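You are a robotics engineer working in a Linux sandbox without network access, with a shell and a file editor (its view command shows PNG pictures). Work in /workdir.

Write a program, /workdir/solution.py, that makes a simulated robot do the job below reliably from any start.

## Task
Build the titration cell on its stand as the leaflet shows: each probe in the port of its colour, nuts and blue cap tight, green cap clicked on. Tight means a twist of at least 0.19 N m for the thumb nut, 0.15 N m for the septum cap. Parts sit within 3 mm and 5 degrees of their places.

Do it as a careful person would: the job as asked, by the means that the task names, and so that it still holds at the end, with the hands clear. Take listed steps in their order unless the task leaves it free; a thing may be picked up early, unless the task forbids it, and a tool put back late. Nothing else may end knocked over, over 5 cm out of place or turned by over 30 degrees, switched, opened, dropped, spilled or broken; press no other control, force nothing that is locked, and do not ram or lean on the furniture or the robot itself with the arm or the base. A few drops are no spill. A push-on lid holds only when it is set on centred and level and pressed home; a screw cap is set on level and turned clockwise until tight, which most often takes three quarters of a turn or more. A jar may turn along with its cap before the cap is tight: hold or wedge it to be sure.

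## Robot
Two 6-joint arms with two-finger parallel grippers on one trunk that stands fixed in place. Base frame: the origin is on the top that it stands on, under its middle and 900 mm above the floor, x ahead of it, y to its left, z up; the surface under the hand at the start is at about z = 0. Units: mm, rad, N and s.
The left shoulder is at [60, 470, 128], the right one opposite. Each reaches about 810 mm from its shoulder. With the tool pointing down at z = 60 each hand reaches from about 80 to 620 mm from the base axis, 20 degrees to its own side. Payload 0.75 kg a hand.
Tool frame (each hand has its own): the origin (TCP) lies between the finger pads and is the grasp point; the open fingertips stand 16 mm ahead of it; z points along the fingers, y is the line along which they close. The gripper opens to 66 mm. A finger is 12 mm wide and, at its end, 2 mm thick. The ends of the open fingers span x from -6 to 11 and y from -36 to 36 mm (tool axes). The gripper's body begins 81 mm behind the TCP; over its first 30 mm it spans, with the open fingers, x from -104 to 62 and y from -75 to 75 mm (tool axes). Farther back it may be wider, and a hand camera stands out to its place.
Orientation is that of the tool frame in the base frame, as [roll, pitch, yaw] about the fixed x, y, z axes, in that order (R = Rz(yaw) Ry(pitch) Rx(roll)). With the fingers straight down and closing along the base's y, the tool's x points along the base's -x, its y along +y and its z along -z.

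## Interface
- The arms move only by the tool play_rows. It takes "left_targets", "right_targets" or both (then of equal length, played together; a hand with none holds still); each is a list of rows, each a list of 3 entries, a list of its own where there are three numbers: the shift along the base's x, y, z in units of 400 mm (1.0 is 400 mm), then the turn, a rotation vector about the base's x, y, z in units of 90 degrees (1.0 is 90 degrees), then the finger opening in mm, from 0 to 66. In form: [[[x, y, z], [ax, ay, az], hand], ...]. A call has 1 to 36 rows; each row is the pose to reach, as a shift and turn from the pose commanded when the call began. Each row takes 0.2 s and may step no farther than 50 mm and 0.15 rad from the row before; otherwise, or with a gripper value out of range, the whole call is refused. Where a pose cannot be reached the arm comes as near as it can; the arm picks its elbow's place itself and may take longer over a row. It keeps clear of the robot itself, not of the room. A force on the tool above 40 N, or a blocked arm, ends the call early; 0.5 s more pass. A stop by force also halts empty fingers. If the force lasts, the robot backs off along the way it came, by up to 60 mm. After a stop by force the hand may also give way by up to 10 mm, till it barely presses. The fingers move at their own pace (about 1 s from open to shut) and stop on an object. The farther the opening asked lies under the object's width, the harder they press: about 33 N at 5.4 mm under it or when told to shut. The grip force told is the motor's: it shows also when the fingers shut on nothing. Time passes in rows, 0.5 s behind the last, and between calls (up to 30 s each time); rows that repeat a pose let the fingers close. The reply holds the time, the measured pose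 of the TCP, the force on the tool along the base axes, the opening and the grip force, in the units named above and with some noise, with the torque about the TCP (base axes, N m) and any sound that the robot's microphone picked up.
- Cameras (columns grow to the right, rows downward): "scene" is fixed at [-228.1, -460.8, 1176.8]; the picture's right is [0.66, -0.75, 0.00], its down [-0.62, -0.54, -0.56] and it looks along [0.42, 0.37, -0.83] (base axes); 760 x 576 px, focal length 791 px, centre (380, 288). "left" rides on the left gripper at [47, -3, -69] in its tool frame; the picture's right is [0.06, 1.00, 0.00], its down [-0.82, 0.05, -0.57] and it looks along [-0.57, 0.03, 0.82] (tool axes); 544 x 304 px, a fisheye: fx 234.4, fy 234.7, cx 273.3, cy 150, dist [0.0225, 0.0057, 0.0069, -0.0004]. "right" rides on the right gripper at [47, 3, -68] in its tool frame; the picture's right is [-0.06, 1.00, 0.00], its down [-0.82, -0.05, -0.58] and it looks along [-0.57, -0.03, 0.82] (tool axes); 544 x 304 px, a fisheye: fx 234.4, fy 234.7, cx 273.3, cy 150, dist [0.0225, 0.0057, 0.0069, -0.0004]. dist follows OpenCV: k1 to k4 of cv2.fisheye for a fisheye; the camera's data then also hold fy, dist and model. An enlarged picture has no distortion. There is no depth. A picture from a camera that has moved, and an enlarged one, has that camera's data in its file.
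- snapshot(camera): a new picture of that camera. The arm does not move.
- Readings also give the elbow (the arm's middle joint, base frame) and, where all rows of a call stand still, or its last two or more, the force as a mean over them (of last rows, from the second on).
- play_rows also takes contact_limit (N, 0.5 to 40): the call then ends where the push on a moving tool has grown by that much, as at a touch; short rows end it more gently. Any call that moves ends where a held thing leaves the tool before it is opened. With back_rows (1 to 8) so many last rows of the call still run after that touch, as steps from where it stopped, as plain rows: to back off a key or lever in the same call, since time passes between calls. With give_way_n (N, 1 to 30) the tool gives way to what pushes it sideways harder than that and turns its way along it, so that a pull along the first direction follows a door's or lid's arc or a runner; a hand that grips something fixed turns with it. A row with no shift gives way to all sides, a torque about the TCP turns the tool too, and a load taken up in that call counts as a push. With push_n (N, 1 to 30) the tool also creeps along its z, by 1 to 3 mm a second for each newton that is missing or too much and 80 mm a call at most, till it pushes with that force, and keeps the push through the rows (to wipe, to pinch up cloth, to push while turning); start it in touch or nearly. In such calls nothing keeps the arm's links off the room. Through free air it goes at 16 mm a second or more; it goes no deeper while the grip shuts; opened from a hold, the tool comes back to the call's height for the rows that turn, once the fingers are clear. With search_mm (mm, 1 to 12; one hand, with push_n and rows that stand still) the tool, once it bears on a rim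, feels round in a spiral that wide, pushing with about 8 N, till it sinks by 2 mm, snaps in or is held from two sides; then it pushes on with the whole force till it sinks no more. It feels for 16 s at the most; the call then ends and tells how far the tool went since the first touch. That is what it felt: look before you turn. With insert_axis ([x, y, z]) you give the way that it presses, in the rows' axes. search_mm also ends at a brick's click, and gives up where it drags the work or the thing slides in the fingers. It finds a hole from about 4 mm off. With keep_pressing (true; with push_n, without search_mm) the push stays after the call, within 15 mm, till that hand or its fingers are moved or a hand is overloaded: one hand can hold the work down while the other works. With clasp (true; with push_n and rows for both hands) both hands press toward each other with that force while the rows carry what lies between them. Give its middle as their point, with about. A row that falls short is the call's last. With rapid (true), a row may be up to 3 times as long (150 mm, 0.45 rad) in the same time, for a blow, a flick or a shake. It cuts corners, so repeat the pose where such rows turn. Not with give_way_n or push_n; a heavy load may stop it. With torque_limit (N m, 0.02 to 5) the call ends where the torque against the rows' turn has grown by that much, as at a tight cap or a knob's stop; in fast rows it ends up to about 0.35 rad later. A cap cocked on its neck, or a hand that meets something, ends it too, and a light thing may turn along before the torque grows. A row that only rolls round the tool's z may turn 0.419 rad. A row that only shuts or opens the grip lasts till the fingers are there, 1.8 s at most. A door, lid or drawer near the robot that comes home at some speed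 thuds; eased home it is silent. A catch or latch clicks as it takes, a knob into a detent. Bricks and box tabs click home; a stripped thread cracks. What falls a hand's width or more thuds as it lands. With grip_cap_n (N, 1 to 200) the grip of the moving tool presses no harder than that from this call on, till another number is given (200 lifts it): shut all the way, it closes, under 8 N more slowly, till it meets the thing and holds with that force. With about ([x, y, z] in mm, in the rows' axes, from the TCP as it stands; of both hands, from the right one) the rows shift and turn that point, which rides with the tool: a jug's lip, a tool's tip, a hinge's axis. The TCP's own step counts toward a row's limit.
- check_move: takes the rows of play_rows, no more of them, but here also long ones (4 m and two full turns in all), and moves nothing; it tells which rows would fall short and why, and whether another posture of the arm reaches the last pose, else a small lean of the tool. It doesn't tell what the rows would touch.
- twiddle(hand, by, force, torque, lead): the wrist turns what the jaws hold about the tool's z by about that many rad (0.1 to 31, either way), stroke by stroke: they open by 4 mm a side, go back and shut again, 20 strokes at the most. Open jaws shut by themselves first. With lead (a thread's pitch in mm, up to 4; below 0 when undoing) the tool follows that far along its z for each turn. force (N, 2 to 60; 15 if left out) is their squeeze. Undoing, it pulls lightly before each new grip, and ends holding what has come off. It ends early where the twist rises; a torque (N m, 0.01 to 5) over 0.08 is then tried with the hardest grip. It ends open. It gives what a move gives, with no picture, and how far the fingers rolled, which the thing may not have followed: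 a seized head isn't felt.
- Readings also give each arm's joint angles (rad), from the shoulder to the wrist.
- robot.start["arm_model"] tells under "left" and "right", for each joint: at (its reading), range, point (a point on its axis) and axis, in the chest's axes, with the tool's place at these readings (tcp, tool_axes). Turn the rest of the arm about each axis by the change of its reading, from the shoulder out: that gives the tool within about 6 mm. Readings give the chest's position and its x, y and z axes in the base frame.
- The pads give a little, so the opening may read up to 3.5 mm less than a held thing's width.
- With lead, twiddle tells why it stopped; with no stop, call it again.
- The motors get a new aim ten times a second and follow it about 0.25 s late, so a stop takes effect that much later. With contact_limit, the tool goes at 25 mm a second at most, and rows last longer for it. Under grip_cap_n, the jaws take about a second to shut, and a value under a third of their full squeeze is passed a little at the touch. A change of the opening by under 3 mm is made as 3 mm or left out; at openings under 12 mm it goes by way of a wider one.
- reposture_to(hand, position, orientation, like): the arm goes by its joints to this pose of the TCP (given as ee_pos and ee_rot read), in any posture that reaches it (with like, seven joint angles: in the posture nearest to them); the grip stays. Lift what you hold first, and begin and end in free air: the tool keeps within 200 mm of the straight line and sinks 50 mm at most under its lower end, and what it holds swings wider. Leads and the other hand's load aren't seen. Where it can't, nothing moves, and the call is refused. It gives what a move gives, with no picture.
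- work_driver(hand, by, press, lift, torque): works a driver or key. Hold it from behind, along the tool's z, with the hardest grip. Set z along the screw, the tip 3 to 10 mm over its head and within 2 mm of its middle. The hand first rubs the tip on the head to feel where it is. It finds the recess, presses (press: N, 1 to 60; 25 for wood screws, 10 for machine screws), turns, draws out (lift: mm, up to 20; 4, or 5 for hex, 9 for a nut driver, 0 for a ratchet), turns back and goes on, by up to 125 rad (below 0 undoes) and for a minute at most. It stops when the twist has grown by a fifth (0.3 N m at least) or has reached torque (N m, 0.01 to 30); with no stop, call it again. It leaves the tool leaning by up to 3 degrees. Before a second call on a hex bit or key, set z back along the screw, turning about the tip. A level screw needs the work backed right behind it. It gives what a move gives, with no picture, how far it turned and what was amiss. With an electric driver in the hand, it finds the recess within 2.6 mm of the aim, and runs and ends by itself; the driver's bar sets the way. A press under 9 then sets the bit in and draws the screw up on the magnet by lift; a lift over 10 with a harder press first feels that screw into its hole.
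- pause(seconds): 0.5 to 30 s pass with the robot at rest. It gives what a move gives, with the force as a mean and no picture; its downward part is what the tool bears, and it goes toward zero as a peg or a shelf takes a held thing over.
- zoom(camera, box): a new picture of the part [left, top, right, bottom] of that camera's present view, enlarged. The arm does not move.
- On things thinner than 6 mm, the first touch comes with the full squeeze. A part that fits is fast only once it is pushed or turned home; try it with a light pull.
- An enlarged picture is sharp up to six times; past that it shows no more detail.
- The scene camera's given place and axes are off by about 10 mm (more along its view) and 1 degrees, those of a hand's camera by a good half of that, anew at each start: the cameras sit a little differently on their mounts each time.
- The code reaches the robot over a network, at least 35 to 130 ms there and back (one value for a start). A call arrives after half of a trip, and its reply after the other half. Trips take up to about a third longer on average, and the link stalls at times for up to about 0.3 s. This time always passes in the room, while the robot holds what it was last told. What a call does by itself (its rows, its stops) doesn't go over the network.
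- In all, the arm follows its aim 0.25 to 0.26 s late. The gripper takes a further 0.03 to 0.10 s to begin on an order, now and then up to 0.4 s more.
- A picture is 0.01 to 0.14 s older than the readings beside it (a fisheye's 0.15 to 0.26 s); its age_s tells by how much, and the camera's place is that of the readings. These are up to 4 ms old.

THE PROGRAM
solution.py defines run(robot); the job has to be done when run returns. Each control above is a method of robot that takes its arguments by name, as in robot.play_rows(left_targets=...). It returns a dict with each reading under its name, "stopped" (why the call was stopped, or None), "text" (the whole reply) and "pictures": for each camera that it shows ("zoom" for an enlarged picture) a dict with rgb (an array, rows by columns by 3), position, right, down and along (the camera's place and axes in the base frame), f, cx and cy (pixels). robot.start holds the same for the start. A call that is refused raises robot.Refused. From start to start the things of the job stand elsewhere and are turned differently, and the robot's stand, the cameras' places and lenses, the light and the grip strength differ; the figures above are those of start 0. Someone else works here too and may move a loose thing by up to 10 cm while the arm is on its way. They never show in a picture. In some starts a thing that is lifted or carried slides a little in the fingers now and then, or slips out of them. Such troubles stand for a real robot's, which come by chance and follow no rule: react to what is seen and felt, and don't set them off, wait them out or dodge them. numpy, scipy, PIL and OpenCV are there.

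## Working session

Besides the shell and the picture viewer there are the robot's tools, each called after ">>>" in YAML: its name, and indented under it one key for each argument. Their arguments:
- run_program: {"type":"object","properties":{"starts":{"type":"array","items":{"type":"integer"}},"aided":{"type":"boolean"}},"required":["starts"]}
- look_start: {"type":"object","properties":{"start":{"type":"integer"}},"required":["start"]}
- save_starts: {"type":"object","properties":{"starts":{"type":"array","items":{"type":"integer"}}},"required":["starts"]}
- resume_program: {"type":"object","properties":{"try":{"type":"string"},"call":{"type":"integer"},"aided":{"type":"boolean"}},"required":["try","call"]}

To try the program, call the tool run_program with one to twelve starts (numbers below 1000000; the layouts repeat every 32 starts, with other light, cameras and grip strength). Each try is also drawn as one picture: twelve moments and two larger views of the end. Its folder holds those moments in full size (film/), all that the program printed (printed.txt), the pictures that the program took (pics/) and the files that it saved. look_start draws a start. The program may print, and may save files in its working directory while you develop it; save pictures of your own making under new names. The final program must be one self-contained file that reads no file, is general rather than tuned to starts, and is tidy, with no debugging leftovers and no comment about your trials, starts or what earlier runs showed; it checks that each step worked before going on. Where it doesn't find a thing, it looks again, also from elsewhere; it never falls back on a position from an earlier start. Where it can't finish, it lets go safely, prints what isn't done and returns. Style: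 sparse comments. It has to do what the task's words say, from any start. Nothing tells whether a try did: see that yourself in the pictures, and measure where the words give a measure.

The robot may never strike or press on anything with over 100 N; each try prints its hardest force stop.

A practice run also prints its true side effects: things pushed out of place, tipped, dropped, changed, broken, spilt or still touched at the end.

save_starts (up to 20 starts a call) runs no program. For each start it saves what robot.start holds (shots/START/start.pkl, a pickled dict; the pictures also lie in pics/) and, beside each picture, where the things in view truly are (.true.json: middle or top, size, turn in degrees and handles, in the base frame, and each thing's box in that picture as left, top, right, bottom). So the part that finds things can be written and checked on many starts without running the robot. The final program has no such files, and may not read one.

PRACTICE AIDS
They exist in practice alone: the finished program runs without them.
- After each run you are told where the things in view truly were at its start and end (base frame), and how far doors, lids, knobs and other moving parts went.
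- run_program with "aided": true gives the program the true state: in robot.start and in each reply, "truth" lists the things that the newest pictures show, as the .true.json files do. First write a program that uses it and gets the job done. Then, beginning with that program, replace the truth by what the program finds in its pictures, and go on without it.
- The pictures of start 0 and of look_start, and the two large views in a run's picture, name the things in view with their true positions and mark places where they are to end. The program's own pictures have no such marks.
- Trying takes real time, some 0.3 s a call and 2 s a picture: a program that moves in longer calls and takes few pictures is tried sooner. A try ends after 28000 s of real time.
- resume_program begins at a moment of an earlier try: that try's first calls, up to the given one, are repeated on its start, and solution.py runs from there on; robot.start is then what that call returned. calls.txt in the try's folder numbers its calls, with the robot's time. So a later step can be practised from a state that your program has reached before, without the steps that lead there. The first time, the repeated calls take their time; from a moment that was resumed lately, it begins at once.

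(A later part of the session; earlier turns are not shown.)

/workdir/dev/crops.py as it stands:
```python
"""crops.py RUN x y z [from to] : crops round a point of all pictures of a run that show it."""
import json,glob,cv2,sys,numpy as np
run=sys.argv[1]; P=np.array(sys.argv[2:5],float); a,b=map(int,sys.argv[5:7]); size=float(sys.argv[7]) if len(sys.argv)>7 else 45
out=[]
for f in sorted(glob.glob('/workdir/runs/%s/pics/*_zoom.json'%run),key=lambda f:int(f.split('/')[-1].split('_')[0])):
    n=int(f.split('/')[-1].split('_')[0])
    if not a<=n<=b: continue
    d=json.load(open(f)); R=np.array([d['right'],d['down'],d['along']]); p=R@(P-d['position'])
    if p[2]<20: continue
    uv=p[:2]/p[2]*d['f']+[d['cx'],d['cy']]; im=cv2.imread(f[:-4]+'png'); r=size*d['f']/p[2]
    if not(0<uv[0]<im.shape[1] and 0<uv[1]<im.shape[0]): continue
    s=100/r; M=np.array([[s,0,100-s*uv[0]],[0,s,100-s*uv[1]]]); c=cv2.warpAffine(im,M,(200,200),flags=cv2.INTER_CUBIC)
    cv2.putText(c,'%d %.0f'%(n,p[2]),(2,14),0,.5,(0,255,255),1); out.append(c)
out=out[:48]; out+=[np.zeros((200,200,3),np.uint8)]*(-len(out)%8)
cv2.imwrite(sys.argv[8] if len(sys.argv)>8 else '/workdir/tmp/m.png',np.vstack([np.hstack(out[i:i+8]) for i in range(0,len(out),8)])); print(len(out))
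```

View /workdir/tmp/m1.png

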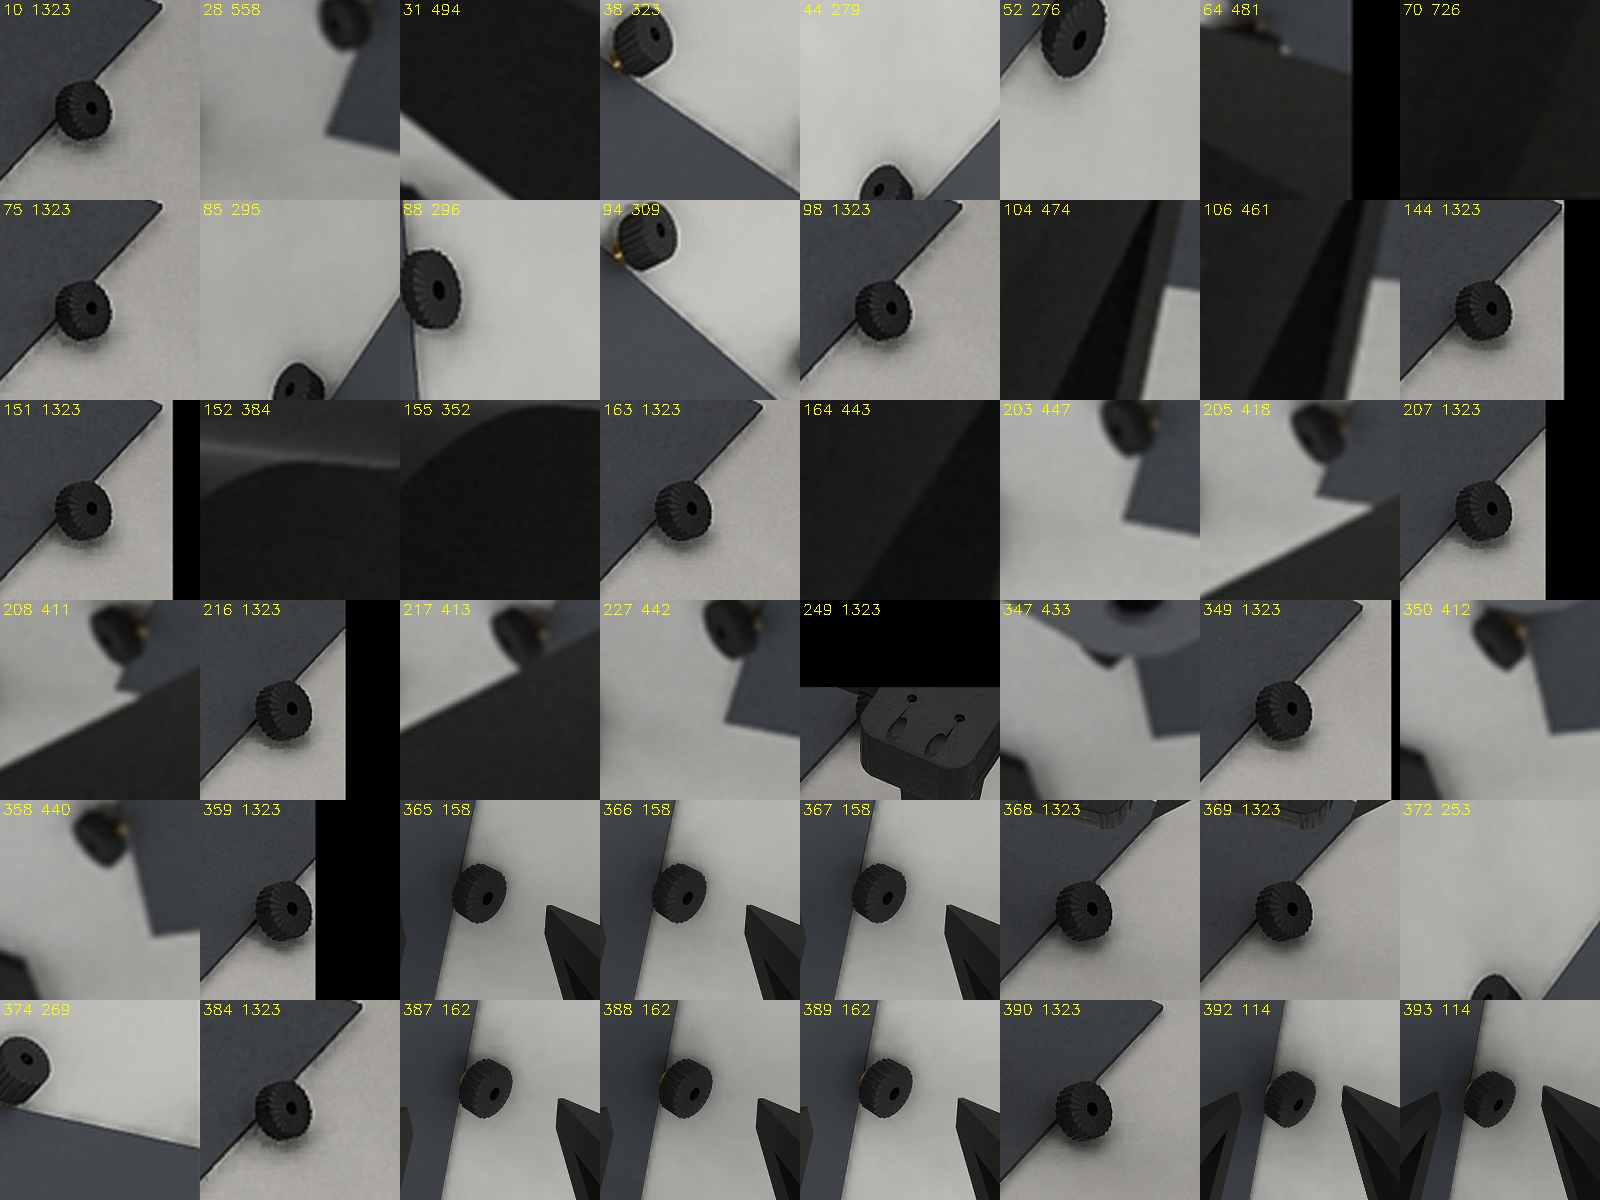

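View /workdir/tmp/m2.png

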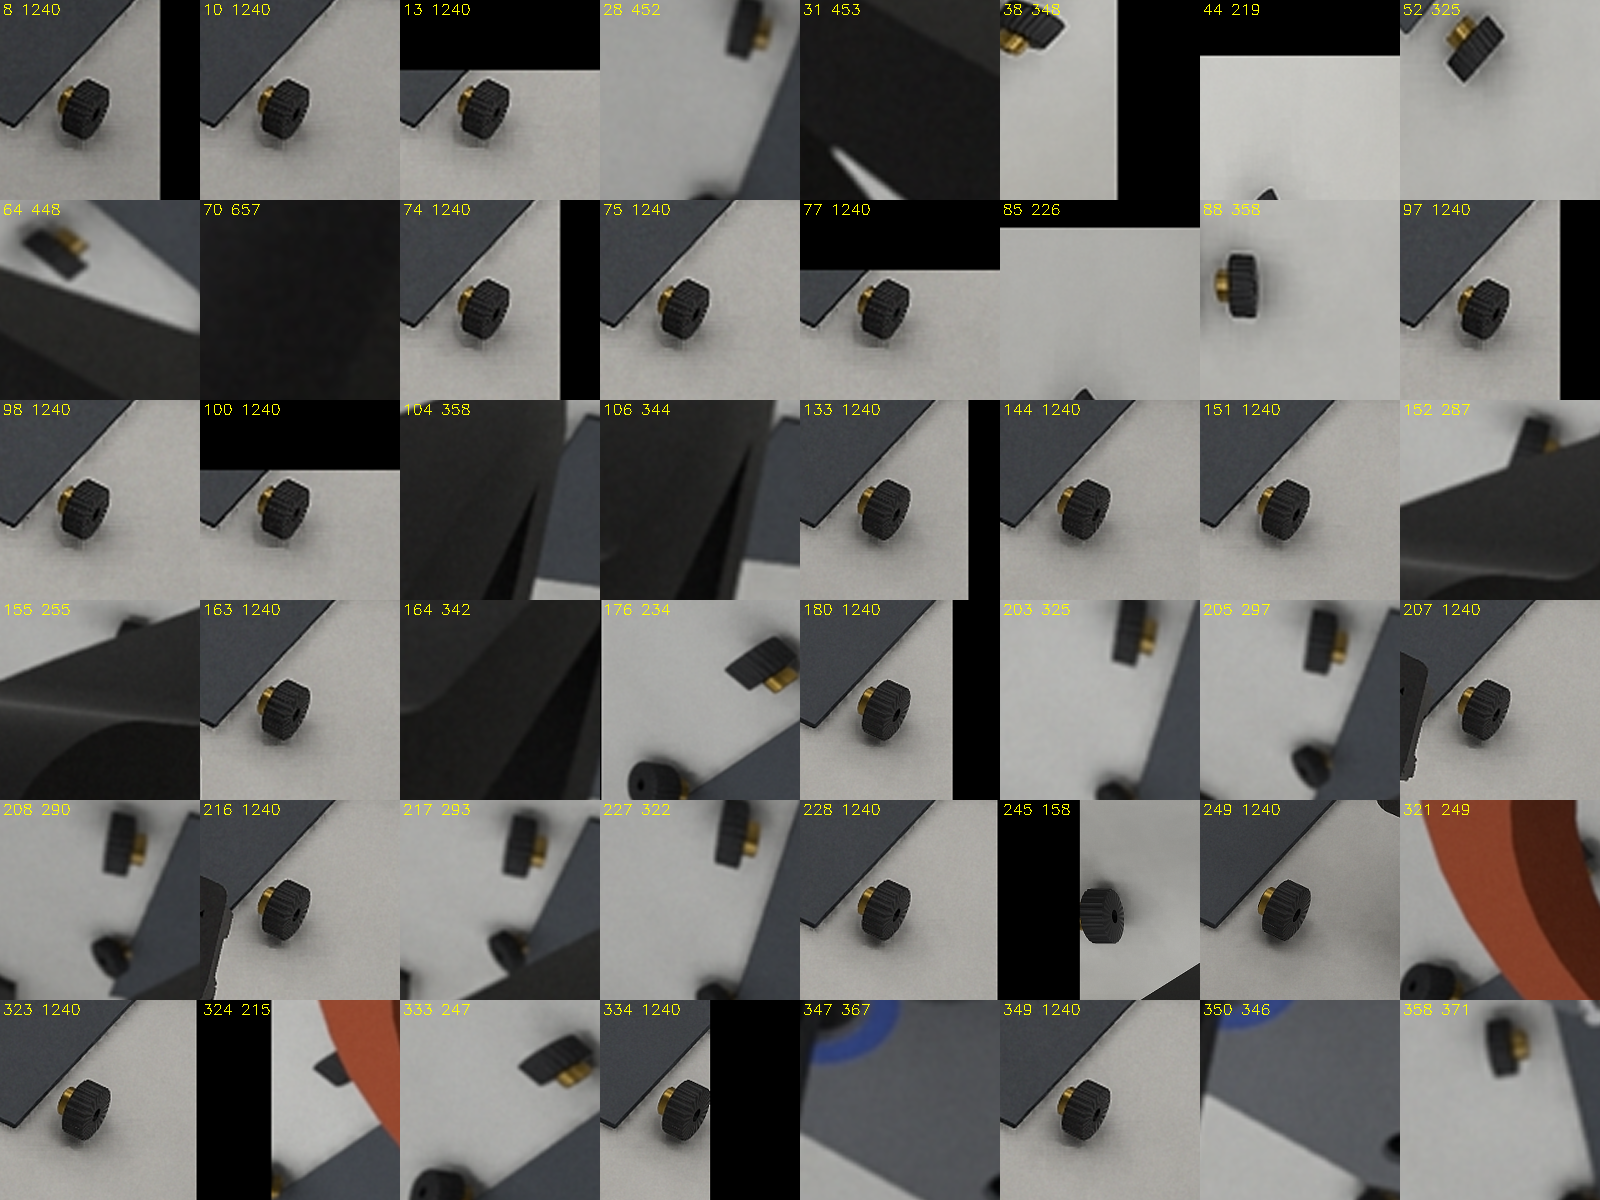

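```bash
cd /workdir; cat src/00_geom.py src/10_shapes.py src/30_belief.py
```

```text
"""Builds the titration cell. Units: mm, rad, N. A twist is (rotation, shift)."""
from collections import namedtuple
from contextlib import suppress
from dataclasses import dataclass, replace
from functools import cache
from itertools import islice, product, takewhile

import cv2
import numpy as np
from scipy.spatial import ConvexHull
from scipy.spatial.transform import Rotation

cv2.setNumThreads(1)
DEG = np.pi / 180
EX, EY, EZ = np.eye(3)
norm = np.linalg.norm


class Trouble(Exception):
    """A step did not work."""


# ---------------------------------------------------------------- geometry

def unit(v):
    return v / np.maximum(norm(v, axis=-1, keepdims=True), 1e-12)


def dot(a, b):
    return (a * b).sum(-1)


def cross(a, b):
    return a[..., [1, 2, 0]] * b[..., [2, 0, 1]] - a[..., [2, 0, 1]] * b[..., [1, 2, 0]]


def polar(radius, angle, z=0.0):
    return np.array([radius * np.cos(angle), radius * np.sin(angle), z])


def pose(shift=(0, 0, 0), turn=None):
    T = np.eye(4)
    T[:3, 3] = shift
    if turn is not None:
        T[:3, :3] = cv2.Rodrigues(np.asarray(turn, float))[0]
    return T


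def rot(turn):
    return pose(turn=turn)


def exp(twist):
    return pose(twist[3:], twist[:3])


def log(T):
    return np.concatenate([Rotation.from_matrix(T[:3, :3]).as_rotvec(), T[:3, 3]])


def inv(T):
    out = np.eye(4)
    out[:3, :3] = T[:3, :3].T
    out[:3, 3] = -T[:3, 3] @ T[:3, :3]
    return out


def carry(T, points):
    return np.asarray(points) @ T[:3, :3].T + T[:3, 3]


def adjoint(T):
    x, y, z = T[:3, 3]
    out = np.zeros((6, 6))
    out[:3, :3] = out[3:, 3:] = T[:3, :3]
    out[3:, :3] = np.array([[0, -z, y], [z, 0, -x], [-y, x, 0]]) @ T[:3, :3]
    return out


def angle_between(a, b):
    return np.arccos(np.clip(unit(a) @ unit(b), -1, 1))


def swing(a, b):
    """The shortest turn that takes direction a to direction b."""
    return unit(cross(a, b)) * angle_between(a, b)


def yaw_of(T):
    return np.arctan2(T[1, 0], T[0, 0])


def thin(count, most):
    return np.linspace(0, count - 1, min(count, most)).round().astype(int)


# ---------------------------------------------------------------- shapes

def tint(r, g, b, enough):
    """Colour step from outside to inside of an edge, scaled so that 1 is a clear edge."""
    return np.array([r, g, b]) / enough


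RED, ORANGE = tint(1, -.5, -.5, .09), tint(1, -.2, -.8, .09)
YELLOW, GREEN = tint(.55, .45, -1, .09), tint(-.8, 1, -.2, .06)
BLUE, BEIGE = tint(-.7, -.3, 1, .07), tint(.55, .45, -1, .016)
BLACK, GREY = tint(-1, -1, -1, .27), tint(-1, -1, -1, .15)
STEEL, SLATE = tint(-1, -.9, -.5, .1), tint(-1, -.8, .6, .06)
WHITE, GLASS = tint(1, 1, 1, .07), tint(-1, .85, 0, .02)
SOOT = tint(-.4, -1, -1.6, .2)


def circle(radius, z, at=(0, 0), n=48):
    a = np.arange(n) * 2 * np.pi / n
    return np.c_[at[0] + radius * np.cos(a), at[1] + radius * np.sin(a), np.full(n, float(z))]


def rim(radius, z, colour, at=(0, 0), out=(1, 0), faces=((0, 1), (0, -1))):
    """Edge samples of a circle, by default a painted one. Directions are (outward, upward)."""
    n = int(np.clip(radius * 3, 16, 96))
    radial = circle(1, 0, n=n)
    out, n1, n2 = (unit(radial * r + EZ * up) for r, up in (out, *faces))
    return np.stack([circle(radius, z, at, n), cross(EZ, radial) * 8 * radius / n, out, n1, n2,
                     np.tile(colour, (n, 1))], 1)


class Solid:
    """A convex body, perhaps with a bore. Each edge sample holds its point, its stretch of
    the edge, the outward direction, the normals of its two faces and its colour step."""

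    def __init__(self, corners, colour=None, rough=None, bore=0, lip=(0, 0), at=(0, 0)):
        self.corners = np.array(corners if rough is None else rough, float)
        self.colour, self.bore, self.at = colour, bore, np.array(at)
        self.hull = ConvexHull(self.corners)
        self.planes = np.unique(self.hull.equations.round(5), axis=0)
        self.low, self.high = self.corners.min(0), self.corners.max(0)
        self.middle = (self.low + self.high) / 2
        self.radius = norm(self.corners - self.middle, axis=1).max()
        self.edges = np.zeros((0, 6, 3))
        if colour is not None:
            self.edges = np.concatenate([self.sample_edges(ConvexHull(corners)), *self.lips(lip)])

    def sample_edges(self, hull):
        face = np.repeat(np.arange(len(hull.simplices)), 3)
        side = np.tile(np.arange(3), len(hull.simplices))
        other = hull.neighbors[face, side]
        n1, n2 = hull.equations[face, :3], hull.equations[other, :3]
        a, b = (hull.points[hull.simplices[face, (side + k) % 3]] for k in (1, 2))
        rows = np.flatnonzero((face < other) & (dot(n1, n2) < 1 - 1e-6))
        count = np.ceil(norm(b - a, axis=1)[rows] / np.clip(self.radius / 16, 1.2, 12))
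        share = np.concatenate([(np.arange(c) + .5) / c for c in count])[:, None]
        i = np.repeat(rows, count.astype(int))
        stretch = (b - a)[i] / np.repeat(count, count.astype(int))[:, None]
        return np.stack([a[i] + share * (b - a)[i], stretch, unit(n1 + n2)[i],
                         n1[i], n2[i], np.tile(self.colour, (len(i), 1))], 1)

    def lips(self, bevels):
        """The edges of the bore's bevels at its lower and upper end."""
        return [rim(self.bore + wider, z, self.colour, self.at, np.add(*faces), faces)
                for end, up, bevel in zip((self.low[2], self.high[2]), (-1, 1), bevels) if self.bore
                for wider, z, *faces in ((0, end - up * bevel, (-1, 0), (-1, up)),
                                         (bevel, end, (-1, up), (0, up)))]

    def hides(self, points, eye, grow, behind=False):
        """Which lines from the points to the eye pass through the body."""
        ray = eye - points
        depth = points @ self.planes[:, :3].T + self.planes[:, 3] - grow
        rate = ray @ self.planes[:, :3].T
        t = -depth / np.where(abs(rate) < 1e-9, 1e-9, rate)
        enter = np.maximum(np.where(rate < 0, t, -9).max(1), np.where(behind, -9, 0))
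        leave = np.minimum(np.where(rate >= 0, t, 9).min(1), 1)
        hit = enter < leave
        if self.bore:
            ends = [norm(points[:, :2] + ray[:, :2] * t[:, None] - self.at, axis=1)
                    for t in (enter, leave)]
            hit &= np.maximum(*ends) > self.bore - grow + (grow < 0) * .6
        return hit

    def distance(self, points):
        """How far the points lie outside the body (at least), below zero inside it."""
        out = (points @ self.planes[:, :3].T + self.planes[:, 3]).max(1)
        return np.maximum(out, self.bore - norm(points[:, :2] - self.at, axis=1)) if self.bore else out

    def surface(self, step):
        out = []
        for a, b, c in self.corners[self.hull.simplices]:
            n = int(max(norm(a - b), norm(b - c), norm(c - a)) / step * 1.5) + 1
            i, j = np.nonzero(np.add.outer(np.arange(n + 1), np.arange(n + 1)) <= n)
            out.append(a + np.outer(i / n, b - a) + np.outer(j / n, c - a))
        out = np.vstack([self.corners, *out])
        if self.bore:
            out = out[norm(out[:, :2] - self.at, axis=1) > self.bore]
        return out[np.unique((out / step).round(), axis=0, return_index=True)[1]]


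def lathe(profile, colour=None, at=(0, 0), **more):
    fine, rough = (np.vstack([circle(r, z, at, n) for r, z in profile])
                   for n in (48, 24 if profile[0][0] > 20 else 12))
    return Solid(fine, colour, rough, at=at, **more)


def drum(radius, z0, z1, bevel, colour=None, **more):
    return lathe([(radius - bevel, z0), (radius, z0 + bevel), (radius, z1 - bevel),
                  (radius - bevel, z1)], colour, **more)


def block(xs, ys, zs, colour=None, bevel=0.0, place=np.eye(4)):
    corners = np.array(list(product(xs, ys, zs)), float)
    inward = np.sign(corners.mean(0) - corners) * bevel
    return Solid(carry(place, np.vstack([corners + inward * (1 - e) for e in np.eye(3)])), colour)


class Shape:
    """Solids and painted edges. turn is the angle after which it looks alike (0: round),
    and reverse is what an edge counts that shows the opposite colour step."""

    def __init__(self, solids, marks=(), turn=0.0, trim=None, reverse=-1.0):
        self.solids, self.turn, self.reverse = solids, turn, reverse
        self.edges = np.concatenate([s.edges for s in solids] + list(marks))
        if trim:
            self.edges = self.edges[trim(self.edges[:, 0])]
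        self.corners = np.vstack([s.corners for s in solids])
        self.middle = (self.corners.min(0) + self.corners.max(0)) / 2
        self.radius = norm(self.corners - self.middle, axis=1).max()
        self.width, self.height = 2 * self.corners[:, 0].max(), self.corners[:, 2].max()

    @cache
    def surface(self, step):
        return np.vstack([solid.surface(step) for solid in self.solids])

    def distance(self, points):
        return np.min([solid.distance(points) for solid in self.solids], axis=0)

    def outline(self, eye, most):
        """Visible edge points, the normals of their planes of sight, their colour steps."""
        point, along, out, n1, n2, colour = self.edges.transpose(1, 0, 2)
        sight = unit(eye - point)
        keep = np.flatnonzero(dot(n1, sight) * dot(n2, sight) < 0)
        length = np.cumsum(norm(cross(along[keep], sight[keep]), axis=1))
        keep = keep[np.unique(np.searchsorted(length, np.linspace(0, length[-1:].sum(), most)[1:-1]))] \
            if len(keep) else keep
        for solid in self.solids:
            alike = (colour[keep] == solid.colour).all(1) & (dot(n1[keep], n2[keep]) > -.99)
            keep = keep[~solid.hides(point[keep], eye, -.35, alike)]
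        normal = unit(cross(along[keep], sight[keep]))
        return point[keep], normal * np.sign(dot(normal, out[keep]))[:, None], colour[keep]


# ---------------------------------------------------------------- what is believed

def spread(tilt=0.0, yaw=0.0, side=0.0, up=0.0):
    return np.array([tilt * DEG, tilt * DEG, yaw * DEG, side, side, up])


class Belief:
    """One Kalman filter over the errors of the arms, the cameras and the places of all things."""
    SIZE = 200

    def __init__(self):
        self.P = np.zeros((self.SIZE, self.SIZE))
        self.members, self.used = [], 0

    def enrol(self, member, size):
        member.index = slice(self.used, self.used + size)
        self.used += size
        self.members.append(member)

    def relate(self, frame, thing):
        """The thing's pose in the frame, and how its error (own axes) hangs on the state."""
        T = thing.T
        J = adjoint(inv(T)) @ (thing.jacobian() - frame.jacobian())
        return inv(frame.T) @ T, J

    def correct(self, J, info, pull):
        """Takes in a measure of J x, in information form."""
        PJ = self.P @ J.T
        mix = np.linalg.inv(np.eye(len(J)) + info @ J @ PJ)
        change = PJ @ mix @ pull
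        self.P -= PJ @ mix @ info @ PJ.T
        # Large corrections leave errors of second order behind.
        self.P = (self.P + self.P.T) / 2 + np.diag((.04 * change) ** 2)
        for member in self.members:
            member.nudge(change[member.index])

    def blend(self, index, rows, sigma=0.0):
        """Replaces the errors at index by rows @ state plus fresh noise."""
        self.P[index] = rows @ self.P
        self.P[:, index] = self.P @ rows.T
        self.P[index, index] += np.diag(np.ones(len(rows)) * sigma ** 2)


class Ground:
    T, base = np.eye(4), None

    def jacobian(self):
        return np.zeros((6, Belief.SIZE))


GROUND = Ground()


class Frame:
    """An uncertain pose relative to a parent."""

    def __init__(self, belief, parent=GROUND, local=np.eye(4), sigma=0.0):
        self.belief = belief
        belief.enrol(self, 6)
        self.reset(parent, local, sigma)

    @property
    def T(self):
        return self.parent.T @ self.local

    def jacobian(self):
        J = self.parent.jacobian()
        J[:, self.index] += adjoint(self.T)
        return J

    def nudge(self, change):
        self.local = self.local @ exp(change)

    def loosen(self, sigma, keep=1.0):
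        self.belief.blend(self.index, np.eye(Belief.SIZE)[self.index] * keep, sigma)

    def reset(self, parent, local, sigma):
        self.parent, self.local = parent, local
        self.loosen(sigma, 0.0)

    def attach(self, parent):
        self.local, J = self.belief.relate(parent, self)
        self.belief.blend(self.index, J)
        self.parent = parent

    def rides_on(self, frame):
        return self.parent is frame or isinstance(self.parent, Frame) and self.parent.rides_on(frame)
```

```bash
cd /workdir; cat src/25_robot.py src/40_arm.py
```

```text
# ---------------------------------------------------------------- the robot's build

SIDES = {"left": 1, "right": -1}
SIGNS = {"left": np.array([-1, 1, 1, -1, 1, -1]), "right": np.ones(6)}
AXES = np.array([EZ, EY, EY, EZ, EY, EZ])
LINKS = np.array([(0, 0, 0), (0, 0, 0), (59.55, 0, 300), (0, 0, 200), (0, 0, 100), (0, 0, 199.8)])
# The joints' range for the left arm. The robot's body limits the waist; a straight wrist is singular.
LOWEST = np.array([-1.335, -1.7, .4, -2.5, .2, -2.95])
HIGHEST = np.array([1.13, 1.19, 3.0, 2.5, 2.1, 2.95])
SPARE = np.array([.025, .1, .2, .1, .14, .15])
DOWN = np.diag([-1.0, 1, -1, 1])
TIP = 16.0


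def shoulder(side):
    return np.array([60.0, 470.0 * SIDES[side], 128.0])


def chain(side, q):
    frames, T = [], pose(shoulder(side))
    for link, axis, angle in zip(LINKS, AXES, q):
        T = T @ pose(link, axis * angle)
        frames.append(T)
    return np.array(frames)


def joint_twists(frames, about=np.zeros(3)):
    axes = (frames[:, :3, :3] @ AXES[:, :, None])[..., 0]
    return np.vstack([axes.T, cross(axes, about - frames[:, :3, 3]).T])


def gravity_load(frames):
    """The torque (N m) that the arm's own weight puts on each joint."""
    load = np.zeros(6)
    for link, at, newtons in ((1, (20, 0, 200), 8), (2, (0, 0, 150), 6), (5, (-8, 0, -130), 9)):
        load[:link + 1] -= joint_twists(frames, carry(frames[link], at))[5, :link + 1] * newtons / 1000
    return load


def solve_joints(side, T):
    """Joint angles with the elbow up, or None out of reach."""
    x, y, z = carry(T, [0, 0, -LINKS[5, 2]]) - shoulder(side)
    upper, fore, crook = norm(LINKS[2]), 300.0, np.arctan2(LINKS[2, 0], LINKS[2, 2])
    bend = (x * x + y * y + z * z - upper ** 2 - fore ** 2) / (2 * upper * fore)
    if abs(bend) >= 1:
        return None
    bend, waist = np.arccos(bend), np.arctan2(y, x)
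    lean = np.arctan2(np.hypot(x, y), z) - np.arctan2(fore * np.sin(bend), upper + fore * np.cos(bend))
    R = (rot(EZ * waist) @ rot(EY * (lean + bend)))[:3, :3].T @ T[:3, :3]
    twist, pitch = np.arctan2(R[1, 2], R[0, 2]), np.arccos(np.clip(R[2, 2], -1, 1))
    roll = yaw_of((rot(EZ * twist) @ rot(EY * pitch))[:3, :3].T @ R)
    return np.array([waist, lean - crook, bend + crook, twist, pitch, roll])


def pose_miss(T, goal):
    """Turn and shift from T to goal, in the base's axes."""
    return np.concatenate([log(goal @ inv(T))[:3], goal[:3, 3] - T[:3, 3]])


def follow(side, q, goal, part=np.eye(4), any_yaw=False):
    """Joint angles near q that bring part, a pose in the tool frame, to goal."""
    scale = np.array([200, 200, 0 if any_yaw else 200, 1, 1, 1])
    for _ in range(3):
        frames = chain(side, q)
        T = frames[-1] @ part
        miss = pose_miss(T, goal)
        if any_yaw:
            miss[:3] = swing(T[:3, 2], goal[:3, 2])
        J = joint_twists(frames, T[:3, 3]) * scale[:, None]
        q = q + np.linalg.solve(J.T @ J + np.eye(6) * 9, J.T @ (miss * scale))
    return q


def reach(side, place):
    return norm((place - shoulder(side))[..., :2], axis=-1)


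def joint_travel(a, b):
    """About how far (mm) any part of the arm goes between two postures."""
    turn = b - a
    return norm(turn * (550, 450, 330, 200, 150, 110))


def posture(side, radius, bearing, z, tilt=0.0, roll=0.0):
    """Joint angles for a tool that leans outward from the shoulder by tilt."""
    place = shoulder(side) * (1, 1, 0) + polar(radius, bearing, z)
    return solve_joints(side, pose(place, EZ * bearing) @ rot(-EY * tilt) @ DOWN @ rot(EZ * roll))


def finger(width, side, back=-30):
    """A finger from its tip back to z = back."""
    tip = np.array([(x, y, TIP) for x in (-1.5, 8.6) for y in (-.12, 1.08)])
    root = np.array([(x, y, -30) for x in (-18.2, 18.4) for y in (4.6, 19.8)])
    corners = np.vstack([tip, tip + (root - tip) * (TIP - back) / (TIP + 30)])
    return (corners + EY * width / 2) * (1, side, 1)


def fingertips(width):
    return Shape([Solid(finger(width, side), BLACK) for side in (1, -1)], trim=lambda p: p[:, 2] > -22)


@cache
def finger_shapes(width):
    roots = [block((-22, 22), side * (width / 2 + np.array([7, 27])), (-76, -50)) for side in (1, -1)]
    return Shape([Solid(finger(width, side, -52)) for side in (1, -1)] + roots)


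def strut(a, b, radius):
    a, b = np.array(a, float), np.array(b, float)
    ends = np.vstack([circle(radius, z, n=8) for z in (0, norm(b - a))])
    return Solid(carry(pose(a, swing(EZ, b - a)), ends))


def slab(outline, half):
    return Solid([(x, y, z) for x, z in outline for y in (-half, half)])


# The fingers' rail, the wrist, the motor with the box behind it, and the fisheye on its stalk.
HAND = Shape([slab([(-18, -75), (18, -75), (24, -97), (-28, -97)], 75), drum(41, -205, -131, 1),
              slab([(30, -96), (-38, -84), (-105, -93), (-115, -117), (-75, -135), (12, -131)], 23),
              slab([(17, -82), (17, -89), (50, -92), (62, -82), (52, -71)], 12)])
FOREARM = Shape([block((-28, 28), (-48, 48), (-30, 70)), block((-25, 25), (-34, 34), (70, 315))])
UPPER_ARM = Shape([block((-30, 30), (-55, 55), (-25, 60)), block((-20, 20), (-25, 25), (60, 270)),
                   block((-20, 85), (-42, 42), (270, 325))])
FOOT = Shape([lathe([(112, 0), (112, 22), (72, 45), (66, 180)], at=(8, 0)),
              block((-205, -60), (-48, 48), (0, 45))])
MAST = Shape([drum(48, 0, 75, 1, at=(8, 0)), strut((8, 0, 60), (-153, 5, 568), 26),
              strut((-153, 5, 568), (-105, 10, 690), 45), block((-160, -40), (-85, 95), (650, 740))])


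# ---------------------------------------------------------------- moving an arm

class Stopped(Trouble):
    """The robot ended a move early."""


def along(start, miss, share):
    return pose(start[:3, 3] + miss[3:] * share, miss[:3] * share) @ rot(log(start)[:3])


class Arm:
    """Moves a limb. Its joints are soft and stick, so each is led by its slack in the way it goes."""
    SLACK = np.array([2.2, 3, 7, 1.7, 3.2, 1.6]) / 1000
    SLACK_PER_LOAD = np.array([0, 1.35, 0, 0, 0, 0]) / 1000
    SAG = np.array([0, -2.8, -2, 0, -5, 0]) / 1000
    STIFFNESS = np.array([43, 300, 250, 10, 40, 10])

    def __init__(self, robot, limb):
        self.robot, self.limb, self.side = robot, limb, limb.side
        self.opening, self.held, self.held_width, self.exit = 66.0, None, 0.0, None
        self.take(robot.start)
        self.rebase()

    def take(self, reply):
        side = self.side
        turn = Rotation.from_euler("xyz", reply[side + "_ee_rot"]).as_rotvec()
        q = np.array(reply[side + "_joint angles"])[[0, 1, 3, 4, 5, 6]] * SIGNS[side]
        self.limb.read(follow(side, q, pose(reply[side + "_ee_pos"], turn)))
        self.limb.age()
        self.limb.width, self.reply = reply[side + "_width"], reply

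    def lead(self, q, way=0.0):
        load = gravity_load(chain(self.side, q))
        return q + self.SAG * load + way * (self.SLACK + self.SLACK_PER_LOAD * abs(load))

    def rebase(self):
        """Guesses the commanded pose, from which rows count; the next moves correct the guess."""
        self.aim, self.doubt = chain(self.side, self.lead(self.limb.q))[-1], 20.0

    def play(self, aims, **limits):
        """Commands joint angles, one set per row, or more rows where the steps are too long.
        Returns whether all rows were within reach."""
        poses = [self.aim]
        for T in (chain(self.side, q)[-1] for q in aims):
            start, miss = poses[-1], pose_miss(poses[-1], T)
            count = int(max(norm(miss[:3]) / .125, norm(miss[3:]) / 48)) + 1
            poses += [along(start, miss, (k + 1) / count) for k in range(count)]
        reached = True
        while len(poses) > 1:
            steps = (pose_miss(self.aim, T) for T in poses[1:37])
            steps = list(takewhile(lambda step: norm(step[:3]) < 1.8, steps))
            poses = poses[len(steps):]
            reached &= self.send(steps, **limits)
            if self.reply["stopped"]:
                raise Stopped(self.reply["stopped"])
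        return reached

    def send(self, steps, **limits):
        """Plays turns and shifts from the commanded pose. Returns whether they ran to their end."""
        rows = [[(step[3:] / 400).tolist(), (step[:3] / (np.pi / 2)).tolist(), float(self.opening)] for step in steps]
        try:
            self.take(self.robot.play_rows(**{self.side + "_targets": rows}, **limits))
        except self.robot.Refused as refusal:
            raise Trouble(f"a move was refused: {refusal}") from refusal
        self.aim = along(self.aim, steps[-1], 1)
        ended = self.reply["stopped"] or "out of reach" in self.reply["text"] or "push_n" in limits
        if ended:
            self.rebase()
        if self.held and "snap" in self.reply.get("heard", ""):
            self.held.snapped = True
        if self.held and (self.limb.width < .5 * self.held_width or "left the tool" in self.reply["text"]):
            thing, self.held, thing.known = self.held, None, False
            thing.attach(GROUND)
            raise Trouble(f"the {thing.kind} has slipped out of the fingers")
        return not ended

    def move(self, path, force=np.zeros(3), touch=False, **limits):
        """Goes through true joint angles, one set per row, and brings a force to bear over the first rows."""
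        start = anchor = self.limb.q
        aims, zone = [], .0012
        for row, q in enumerate(map(self.limb.as_read, path), 1):
            anchor, frames = np.clip(anchor, q - zone, q + zone), chain(self.side, q)
            strain = force @ joint_twists(frames, frames[-1, :3, 3])[3:] / 1000 / self.STIFFNESS
            aims.append(self.lead(q, (q - anchor) / zone) + strain * min(1, row / (norm(force) // 4 + 1)))
        reached = self.play(aims + aims[-1:] * (3 if abs(q - start)[3] > .02 else 1), **limits)
        if reached and not (force.any() or touch):
            self.doubt += .06 + min(joint_travel(start, q) / 400, 1)
            gain = self.doubt / (self.doubt + 1)
            late = np.where(abs(q - anchor) > .9 * zone, q - self.limb.q, 0).clip(-.08, .08)
            miss = pose_miss(chain(self.side, q)[-1], chain(self.side, q - late)[-1])
            self.aim, self.doubt = along(self.aim, miss, gain), gain

    def go(self, *waypoints):
        """Moves by the joints, easing off at each waypoint."""
        path = [self.limb.angles]
        for q in waypoints:
            shares = np.linspace(0, np.pi, int(joint_travel(path[-1], q) / 32) + 3)[1:]
            path += list(path[-1] + np.outer((1 - np.cos(shares)) / 2, q - path[-1]))
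        self.move(path[1:])
        if joint_travel(self.limb.angles, path[-1]) > 70:
            raise Stopped("the arm fell short")

    def steer(self, part, *goals, any_yaw=True, step=10.0, **more):
        """Brings part, a pose in the tool frame, to each goal in a straight line."""
        part, path = self.limb.tool.local @ part, [self.limb.angles]
        for goal in goals:
            start = chain(self.side, path[-1])[-1] @ part
            miss = pose_miss(start, goal)
            if any_yaw:
                miss[:3] = swing(start[:3, 2], goal[:3, 2])
            count = int(max(norm(miss[3:]) / step, norm(miss[:3]) / .05)) + 2
            for share in np.sin(np.arange(1, count + 1) / count * np.pi / 2):
                path.append(follow(self.side, path[-1], along(start, miss, share), part, any_yaw))
        self.move(path[1:], **more)

    def shift(self, by, **more):
        self.steer(np.eye(4), pose(by) @ self.limb.tool.T, any_yaw=False, **more)

    def exit_along_fingers(self, length):
        self.exit = -self.limb.tool.T[:3, 2], carry(self.limb.tool.T, -EZ * length)

    def withdraw(self):
        """Leaves a narrow place, slowly at first, in the direction and as far as the point noted for that."""
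        if self.exit:
            (way, point), T = self.exit, self.limb.tool.T
            lengths = np.unique(np.clip(way @ (point - T[:3, 3]), 0, (4, 12, 300)))
            self.steer(np.eye(4), *(pose(way * length) @ T for length in lengths), any_yaw=False, step=14)
            self.exit = None

    def set_opening(self, opening):
        self.opening = opening
        self.send(np.zeros((1, 6)))

    def pinch(self, hold):
        """Shuts the fingers and tells whether they hold something of the right width; else they open again."""
        self.set_opening(0)
        if max(hold.width - 4.5, 1) < self.limb.width < hold.width + 4:
            return True
        self.set_opening(hold.opening)
        return False

    def relax(self):
        self.play([self.lead(self.limb.q)] * 2)

    def press(self, start, newtons):
        """Presses straight down from the joint angles start."""
        with suppress(Stopped):
            q = follow(self.side, start, pose(-EZ) @ chain(self.side, start)[-1])
            self.move([q] * int(newtons // 4 + 2), -EZ * newtons)

    def haul(self, goal, forces, lift):
        """Slowly draws a load to a pose of the tool, harder while it lags, and lifts it with so many newtons."""
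        start, path = self.limb.tool.T, [self.limb.angles]
        miss = pose_miss(start, goal)
        for share in np.linspace(0, 1, int(norm(miss[3:]) / 4) + 2):
            path.append(follow(self.side, path[-1], along(start, miss, share), self.limb.tool.local))
        way = unit(miss[3:])
        for newtons in forces:
            self.move(path, way * newtons + EZ * lift)
            if pose_miss(self.limb.tool.T, goal)[3:] @ way < 8:
                return
            path = path[-1:] * 6

    def feel_for_hole(self, newtons):
        self.send(np.zeros((2, 6)), push_n=newtons, search_mm=5, insert_axis=[0, 0, -1])

    def roll(self, by, pace, shift=np.zeros(3), **limits):
        """Shifts the hand and then turns the wrist."""
        shares = np.linspace(0, 1, int(abs(by) / pace) + 2)[0 if shift.any() else 1:]
        return self.send([np.r_[self.aim[:3, 2] * by * share, shift] for share in shares], **limits)

    def screw(self, hold, thread, angle, easy):
        """Turns what stands between the open fingers clockwise, stroke by stroke, by angle or till it is tight.
        Over the angle easy it is sure to run freely. Returns how far it went and whether it is tight."""
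        went, tight, first, lead = 0.0, False, self.limb.T[:3, 3], -EZ * thread.pitch / (2 * np.pi)
        self.relax()
        while went < angle - .2 and not tight:
            drift = self.limb.T[:3, 3] - (first + lead * went)
            self.roll(max(-2.7, min(self.limb.q[5], 2.6 - (angle - went))) - self.limb.q[5], .4, -drift / 2)
            if not self.pinch(hold):
                raise Trouble("the fingers found nothing to turn")
            start, end = self.limb.q[5], min(2.6, self.limb.q[5] + angle - went)
            while self.limb.q[5] < end - .15 and not tight:
                free = min(easy - went + start, end) - self.limb.q[5]
                by, pace = (free, .38) if free > .8 else (min(end - self.limb.q[5], 2.7), .08)
                if not self.roll(by, pace, lead * by, torque_limit=.15):
                    tight = self.tighten(thread.torque)
            went += self.limb.q[5] - start
            self.set_opening(hold.width + 9)
        return went, tight

    def tighten(self, torque):
        """Turns on in small steps while the twist is building up. Returns whether it has reached torque,
        or stays near it where the pads slide."""
        twists, start = [], self.limb.T[:3, 3]
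        while self.limb.q[5] < 2.85 and len(twists) < 30:
            self.roll(.1 if twists[1:] and twists[-1] < torque - .07 else .05, .03)
            twists.append(self.reply[self.side + "_moment"][2])
            if any(len(twists) >= count and np.mean(twists[-count:]) > share * torque
                   for count, share in ((1, 1.3), (2, 1), (4, .88), (8, .82))):
                return True
            if norm(self.limb.T[:3, 3] - start) > 4:
                raise Trouble("the fingers creep off what they turn")
            if len(twists) > 2 and max(twists[-2:]) < .09:
                break
        return False
```

```bash
cd /workdir; cat dev/log.py dev/build.py; python dev/crops.py 039_start20 412 10 8 0 1100 30 tmp/m1.png
```

```text
# ---- development logging
import os, pickle, time, re, traceback
np.set_printoptions(suppress=True, precision=2, linewidth=200)
NAMES={'cell stirrer stand':'stand','centring ring':'centring ring','glass titration cell':'glass','stirring cross':'cross','seal ring':'seal ring','cell head':'head','rubber septum':'septum','drying tube':'drying tube','platinum electrode':'electrode','dosing tip':'dosing tip','drain tube':'drain tube','thumb nut':'nut','septum cap':'blue cap','vent cap':'green cap','probe holder':'rack'}
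class D: n=0; truth=[]; f=None; job=None; stop_after=None; resume=None; pic=0; rgb=None; ms=[]; t0=time.time(); calls=[]; focus=None; brief=[]
def note(*a):
    if D.f is None: D.f=open('log.txt','w')
    print('%3d'%D.n,*[('%.2f'%x if isinstance(x,float) else x) for x in a],file=D.f,flush=True)
def tru(th):
    c=[u for u in D.truth if NAMES.get(u['name'])==th.kind]
    if not c: return ''
    u=min(c,key=lambda u:norm(np.array(u['centre'])-th.middle))
    return 'true %s tilt%d z%s est-true %s'%(np.array(u['centre']),u['tilt'],u['foot_top_z'],(th.middle-u['centre']).round(1))
class Proxy:
    def __init__(s,r): s.r=r; s.start=r.start; s.Refused=r.Refused; D.truth=r.start.get('truth',[])
    def __getattr__(s,name):
        def f(**k):
            D.n+=1; rep=getattr(s.r,name)(**k)
            if rep.get('truth'):
                new=rep['truth']; names={u['name'] for u in new}; D.truth=new+[u for u in D.truth if u['name'] not in names]
            if name in('zoom','snapshot'):
                D.rgb=next(iter(rep['pictures'].values()))['rgb']; D.box=k.get('box')
            else:
                side=k.get('hand') or ('left' if 'left_targets' in k else 'right'); rows=k.get(side+'_targets',[])
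                extra=[l for l in rep['text'].split('\n') if not re.match(r'(t|left_.*|right_.*|chest.*|stopped):|\w+ joints allow',l)]
                note('   .',name[:4],side[0],len(rows),'t%.0f'%rep['t'],'p',np.array(rep[side+'_ee_pos']),'F',np.array(rep[side+'_ft_force']),'Mz',rep[side+'_moment'][2],'q%.2f'%rep[side+'_joint angles'][6],'w',rep[side+'_width'],rep[side+'_grasp_force'],rep['stopped'] or '',' | '.join(extra)[:400])
            D.calls.append((name,k,{a:b for a,b in rep.items() if a!='pictures'}))
            return rep
        return f
def wrap_(cls,name,before=None,after=None):
    old=getattr(cls,name)
    def new(self,*a,**k):
        if before: before(self,*a,**k)
        r=old(self,*a,**k)
        if after: after(self,r,*a,**k)
        return r
    setattr(cls,name,new)
def _tracked(W,ms):
    img=np.ascontiguousarray(D.rgb[...,::-1])
    for m in list(ms.values())+D.ms:
        if m.count<12 or not hasattr(m,'fits') or len(m.fits)!=len(m.points): continue
        for u,f in zip(m.picture.project(m.T,m.points,m.normals)[0],m.fits):
            if (abs(u)<5000).all(): cv2.circle(img,tuple(int(x) for x in np.round(u*16)),10,(0,255,0) if f>.5 else (255,0,255),-1,cv2.LINE_AA,4)
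    os.makedirs('ov',exist_ok=True); cv2.putText(img,str(D.n),(3,14),0,.5,(0,0,255),2); cv2.imwrite('ov/%03d.jpg'%D.n,img)
    note('   #',W.source[0],'f%d'%W.picture.f,*['fing%d/%d'%(m.score*100,m.surprise) for m in D.ms],*['%s%d/%d%s'%(t.kind[:4],m.score*100,m.surprise,'' if m.seen else '!(%d)'%(m.shown*100)) for t,m in ms.items() if m.count>=12]); D.ms=[]
    th=D.focus
    if th is not None and th.known:
        s=tru(th)
        if isinstance(th.parent,Frame) and not isinstance(th.parent,Thing) and D.grip is not None: s+=' inhand %s'%(log(D.grip@th.local)*[57,57,57,1,1,1]).round(1)
        note('     ',th.kind,s, '| stand',tru(W['stand'])[-18:])
wrap_(World,'track_all',after=_tracked)
wrap_(World,'recover',after=lambda W,r,th,*a:note('RECOVER',th.kind,r))
wrap_(World,'see_fingers',after=lambda W,m:D.ms.append(m))
wrap_(World,'discover',after=lambda W,r,th,*a,**k: r and note('found',th.kind,th.middle,tru(th)))
def _pick(J,arm,th,plan): D.focus,D.grip=th,plan.grip; note('PICK',th.kind,arm.side,'slope %d%s'%(plan.slope,'*'*(plan.hold.care<1)),th.middle.round())
wrap_(Hands,'approach',before=_pick)
wrap_(Hands,'place',before=lambda J,arm,seat,hold:note('PLACE',arm.held.kind,seat.T[:3,3]))
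wrap_(Hands,'turn',before=lambda J,th,thread,*a:note('TURN',th.kind,*a))
wrap_(Lookout,'find',before=lambda J,th:note('FIND',th.kind))
def _fit(J,seat):
    J.seat=seat
    note('STEP',seat.kind,'real %.0f cpu %.0f'%(time.time()-D.t0,time.process_time()))
    _save(J)
    if D.stop_after is not None and len(J.todo)<=D.stop_after: raise Trouble('dev stop')
def _save(J):
    pickle.dump(D.calls,open('calls.pkl','wb'))
    keep=J.robot,J.lenses,J.world.picture; J.robot=J.world.picture=None; J.lenses={k:{a:v[a] for a in('f','cx','cy')} for k,v in J.lenses.items()}
    for a in J.arms.values(): a.robot=None
    for t in J.world.things: t.shape=None
    import sys,io
    class P(pickle.Pickler):
        def persistent_id(s,o):
            if o is GROUND: return 'GROUND'
            if isinstance(o,type) and globals().get(o.__name__) is o: return o.__name__
    with open('ck_%03d.pkl'%D.n,'wb') as f: P(f).dump(J)
    for t in J.world.things: t.shape=SHAPES[t.kind]
    J.robot,J.lenses,J.world.picture=keep
    for a in J.arms.values(): a.robot=J.robot
wrap_(Job,'fit',before=_fit)
for _n in('bring_stand','bring_rack','return_rack'): wrap_(Job,_n,before=lambda J,*a,**k:_save(J))
wrap_(Hands,'slide',before=lambda J,g:(setattr(D,'W',J.world),note('SLIDE',(g-J.world['rack'].T)[:2,3])))
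wrap_(Arm,'haul',before=lambda a,g,*k:note('HAUL',pose_miss(a.limb.tool.T,g)[3:],tru(D.W['stand'])),after=lambda a,r,g,*k:note('HAULED',pose_miss(a.limb.tool.T,g)[3:],tru(D.W['stand'])))
wrap_(Hands,'pull',before=lambda J,d:setattr(D,'W',J.world))
def _trouble(self,*a): Exception.__init__(self,*a); note('trouble',*a)
Trouble.__init__=_trouble
def _place(J,arm,seat,hold): D.seat=seat; D.arm=arm
wrap_(Hands,'place',before=_place)
def _off(tag):
    return lambda arm,*a,**k: arm.held and note(tag,D.seat.offset(arm.held)[2])
wrap_(Arm,'press',before=_off('entered'))
wrap_(Arm,'feel_for_hole',before=_off('FEEL'),after=lambda a,r,n:_off('entered')(a))
wrap_(Arm,'relax',before=_off('seated'))
def _look(J,r,*a,**k): D.sights=getattr(D,'sights',[])[-1:]+[r]
wrap_(Lookout,'look',after=_look)
wrap_(Hands,'inspect',after=lambda J,r,arm,th:note('ended',[(th in s.seen,th in s.missed) for s in D.sights],log(inv(J.seat.local())@th.local)*(57,57,57,1,1,1)))
wrap_(Arm,'screw',after=lambda a,r,*k:note('turned',r[0]/2/np.pi,r[1]))
_plan_drag=plan_drag
def plan_drag(W,*a):
    d=_plan_drag(W,*a); st=W['stand']
    if d: note('DRAG',d.rod[:2].round(),d.shift[:2],[t.kind for t in d.blocking],st.T[:2,3].round(),round(yaw_of(st.T)/DEG))
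    return d
_oldfit=Job.fit
def _skipfit(J,seat):
    try: return _oldfit(J,seat)
    except Trouble as t:
        note('SKIPPED',seat.kind,t)
        if not getattr(D,'skip',0) or any(a.held for a in J.arms.values()) or 'dev stop' in str(t) or seat.thread: raise
Job.fit=_skipfit
def load_job(path,robot):
    class U(pickle.Unpickler):
        def persistent_load(s,i): return globals()[i]
    J=U(open(path,'rb')).load(); J.robot=robot; J.world.source=None
    for a in J.arms.values(): a.robot=robot
    for t in J.world.things: t.shape=SHAPES[t.kind]
    J.seats=seats(J.world); J.todo=[next(n for n in J.seats if n.kind==s.kind and norm(n.nominal[:2,3]-vars(s).get('local',vars(s).get('nominal'))[:2,3])<1) for s in J.todo]
    return J
_run=run
def run(robot):
    robot=Proxy(robot)
    try:
        if D.resume:
            D.n=int(D.resume.split('_')[-1][:-4]); J=load_job(D.resume,robot)
            try:
                J.build()
            except Trouble as t: print('Stopped:',t)
            print('left',J.finish())
        else: _run(robot)
    except Exception: note(traceback.format_exc()); print(traceback.format_exc()[-600:])
    print('calls',D.n,'cpu %.0f real %.0f'%(time.process_time(),time.time()-D.t0),*D.brief)
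    pickle.dump(D.calls,open('calls.pkl','wb'))
"""usage: build.py [extra dev files or python statements...]   (none: the clean program)"""
import sys,glob
parts=[open(f).read().strip('\n') for f in sorted(glob.glob('/workdir/src/[0-9]*.py'))]+[open('/workdir/dev/'+f).read() if f.endswith('.py') else f for f in sys.argv[1:]]
open('/workdir/solution.py','w').write('\n\n\n'.join(parts)+'\n')
48
```

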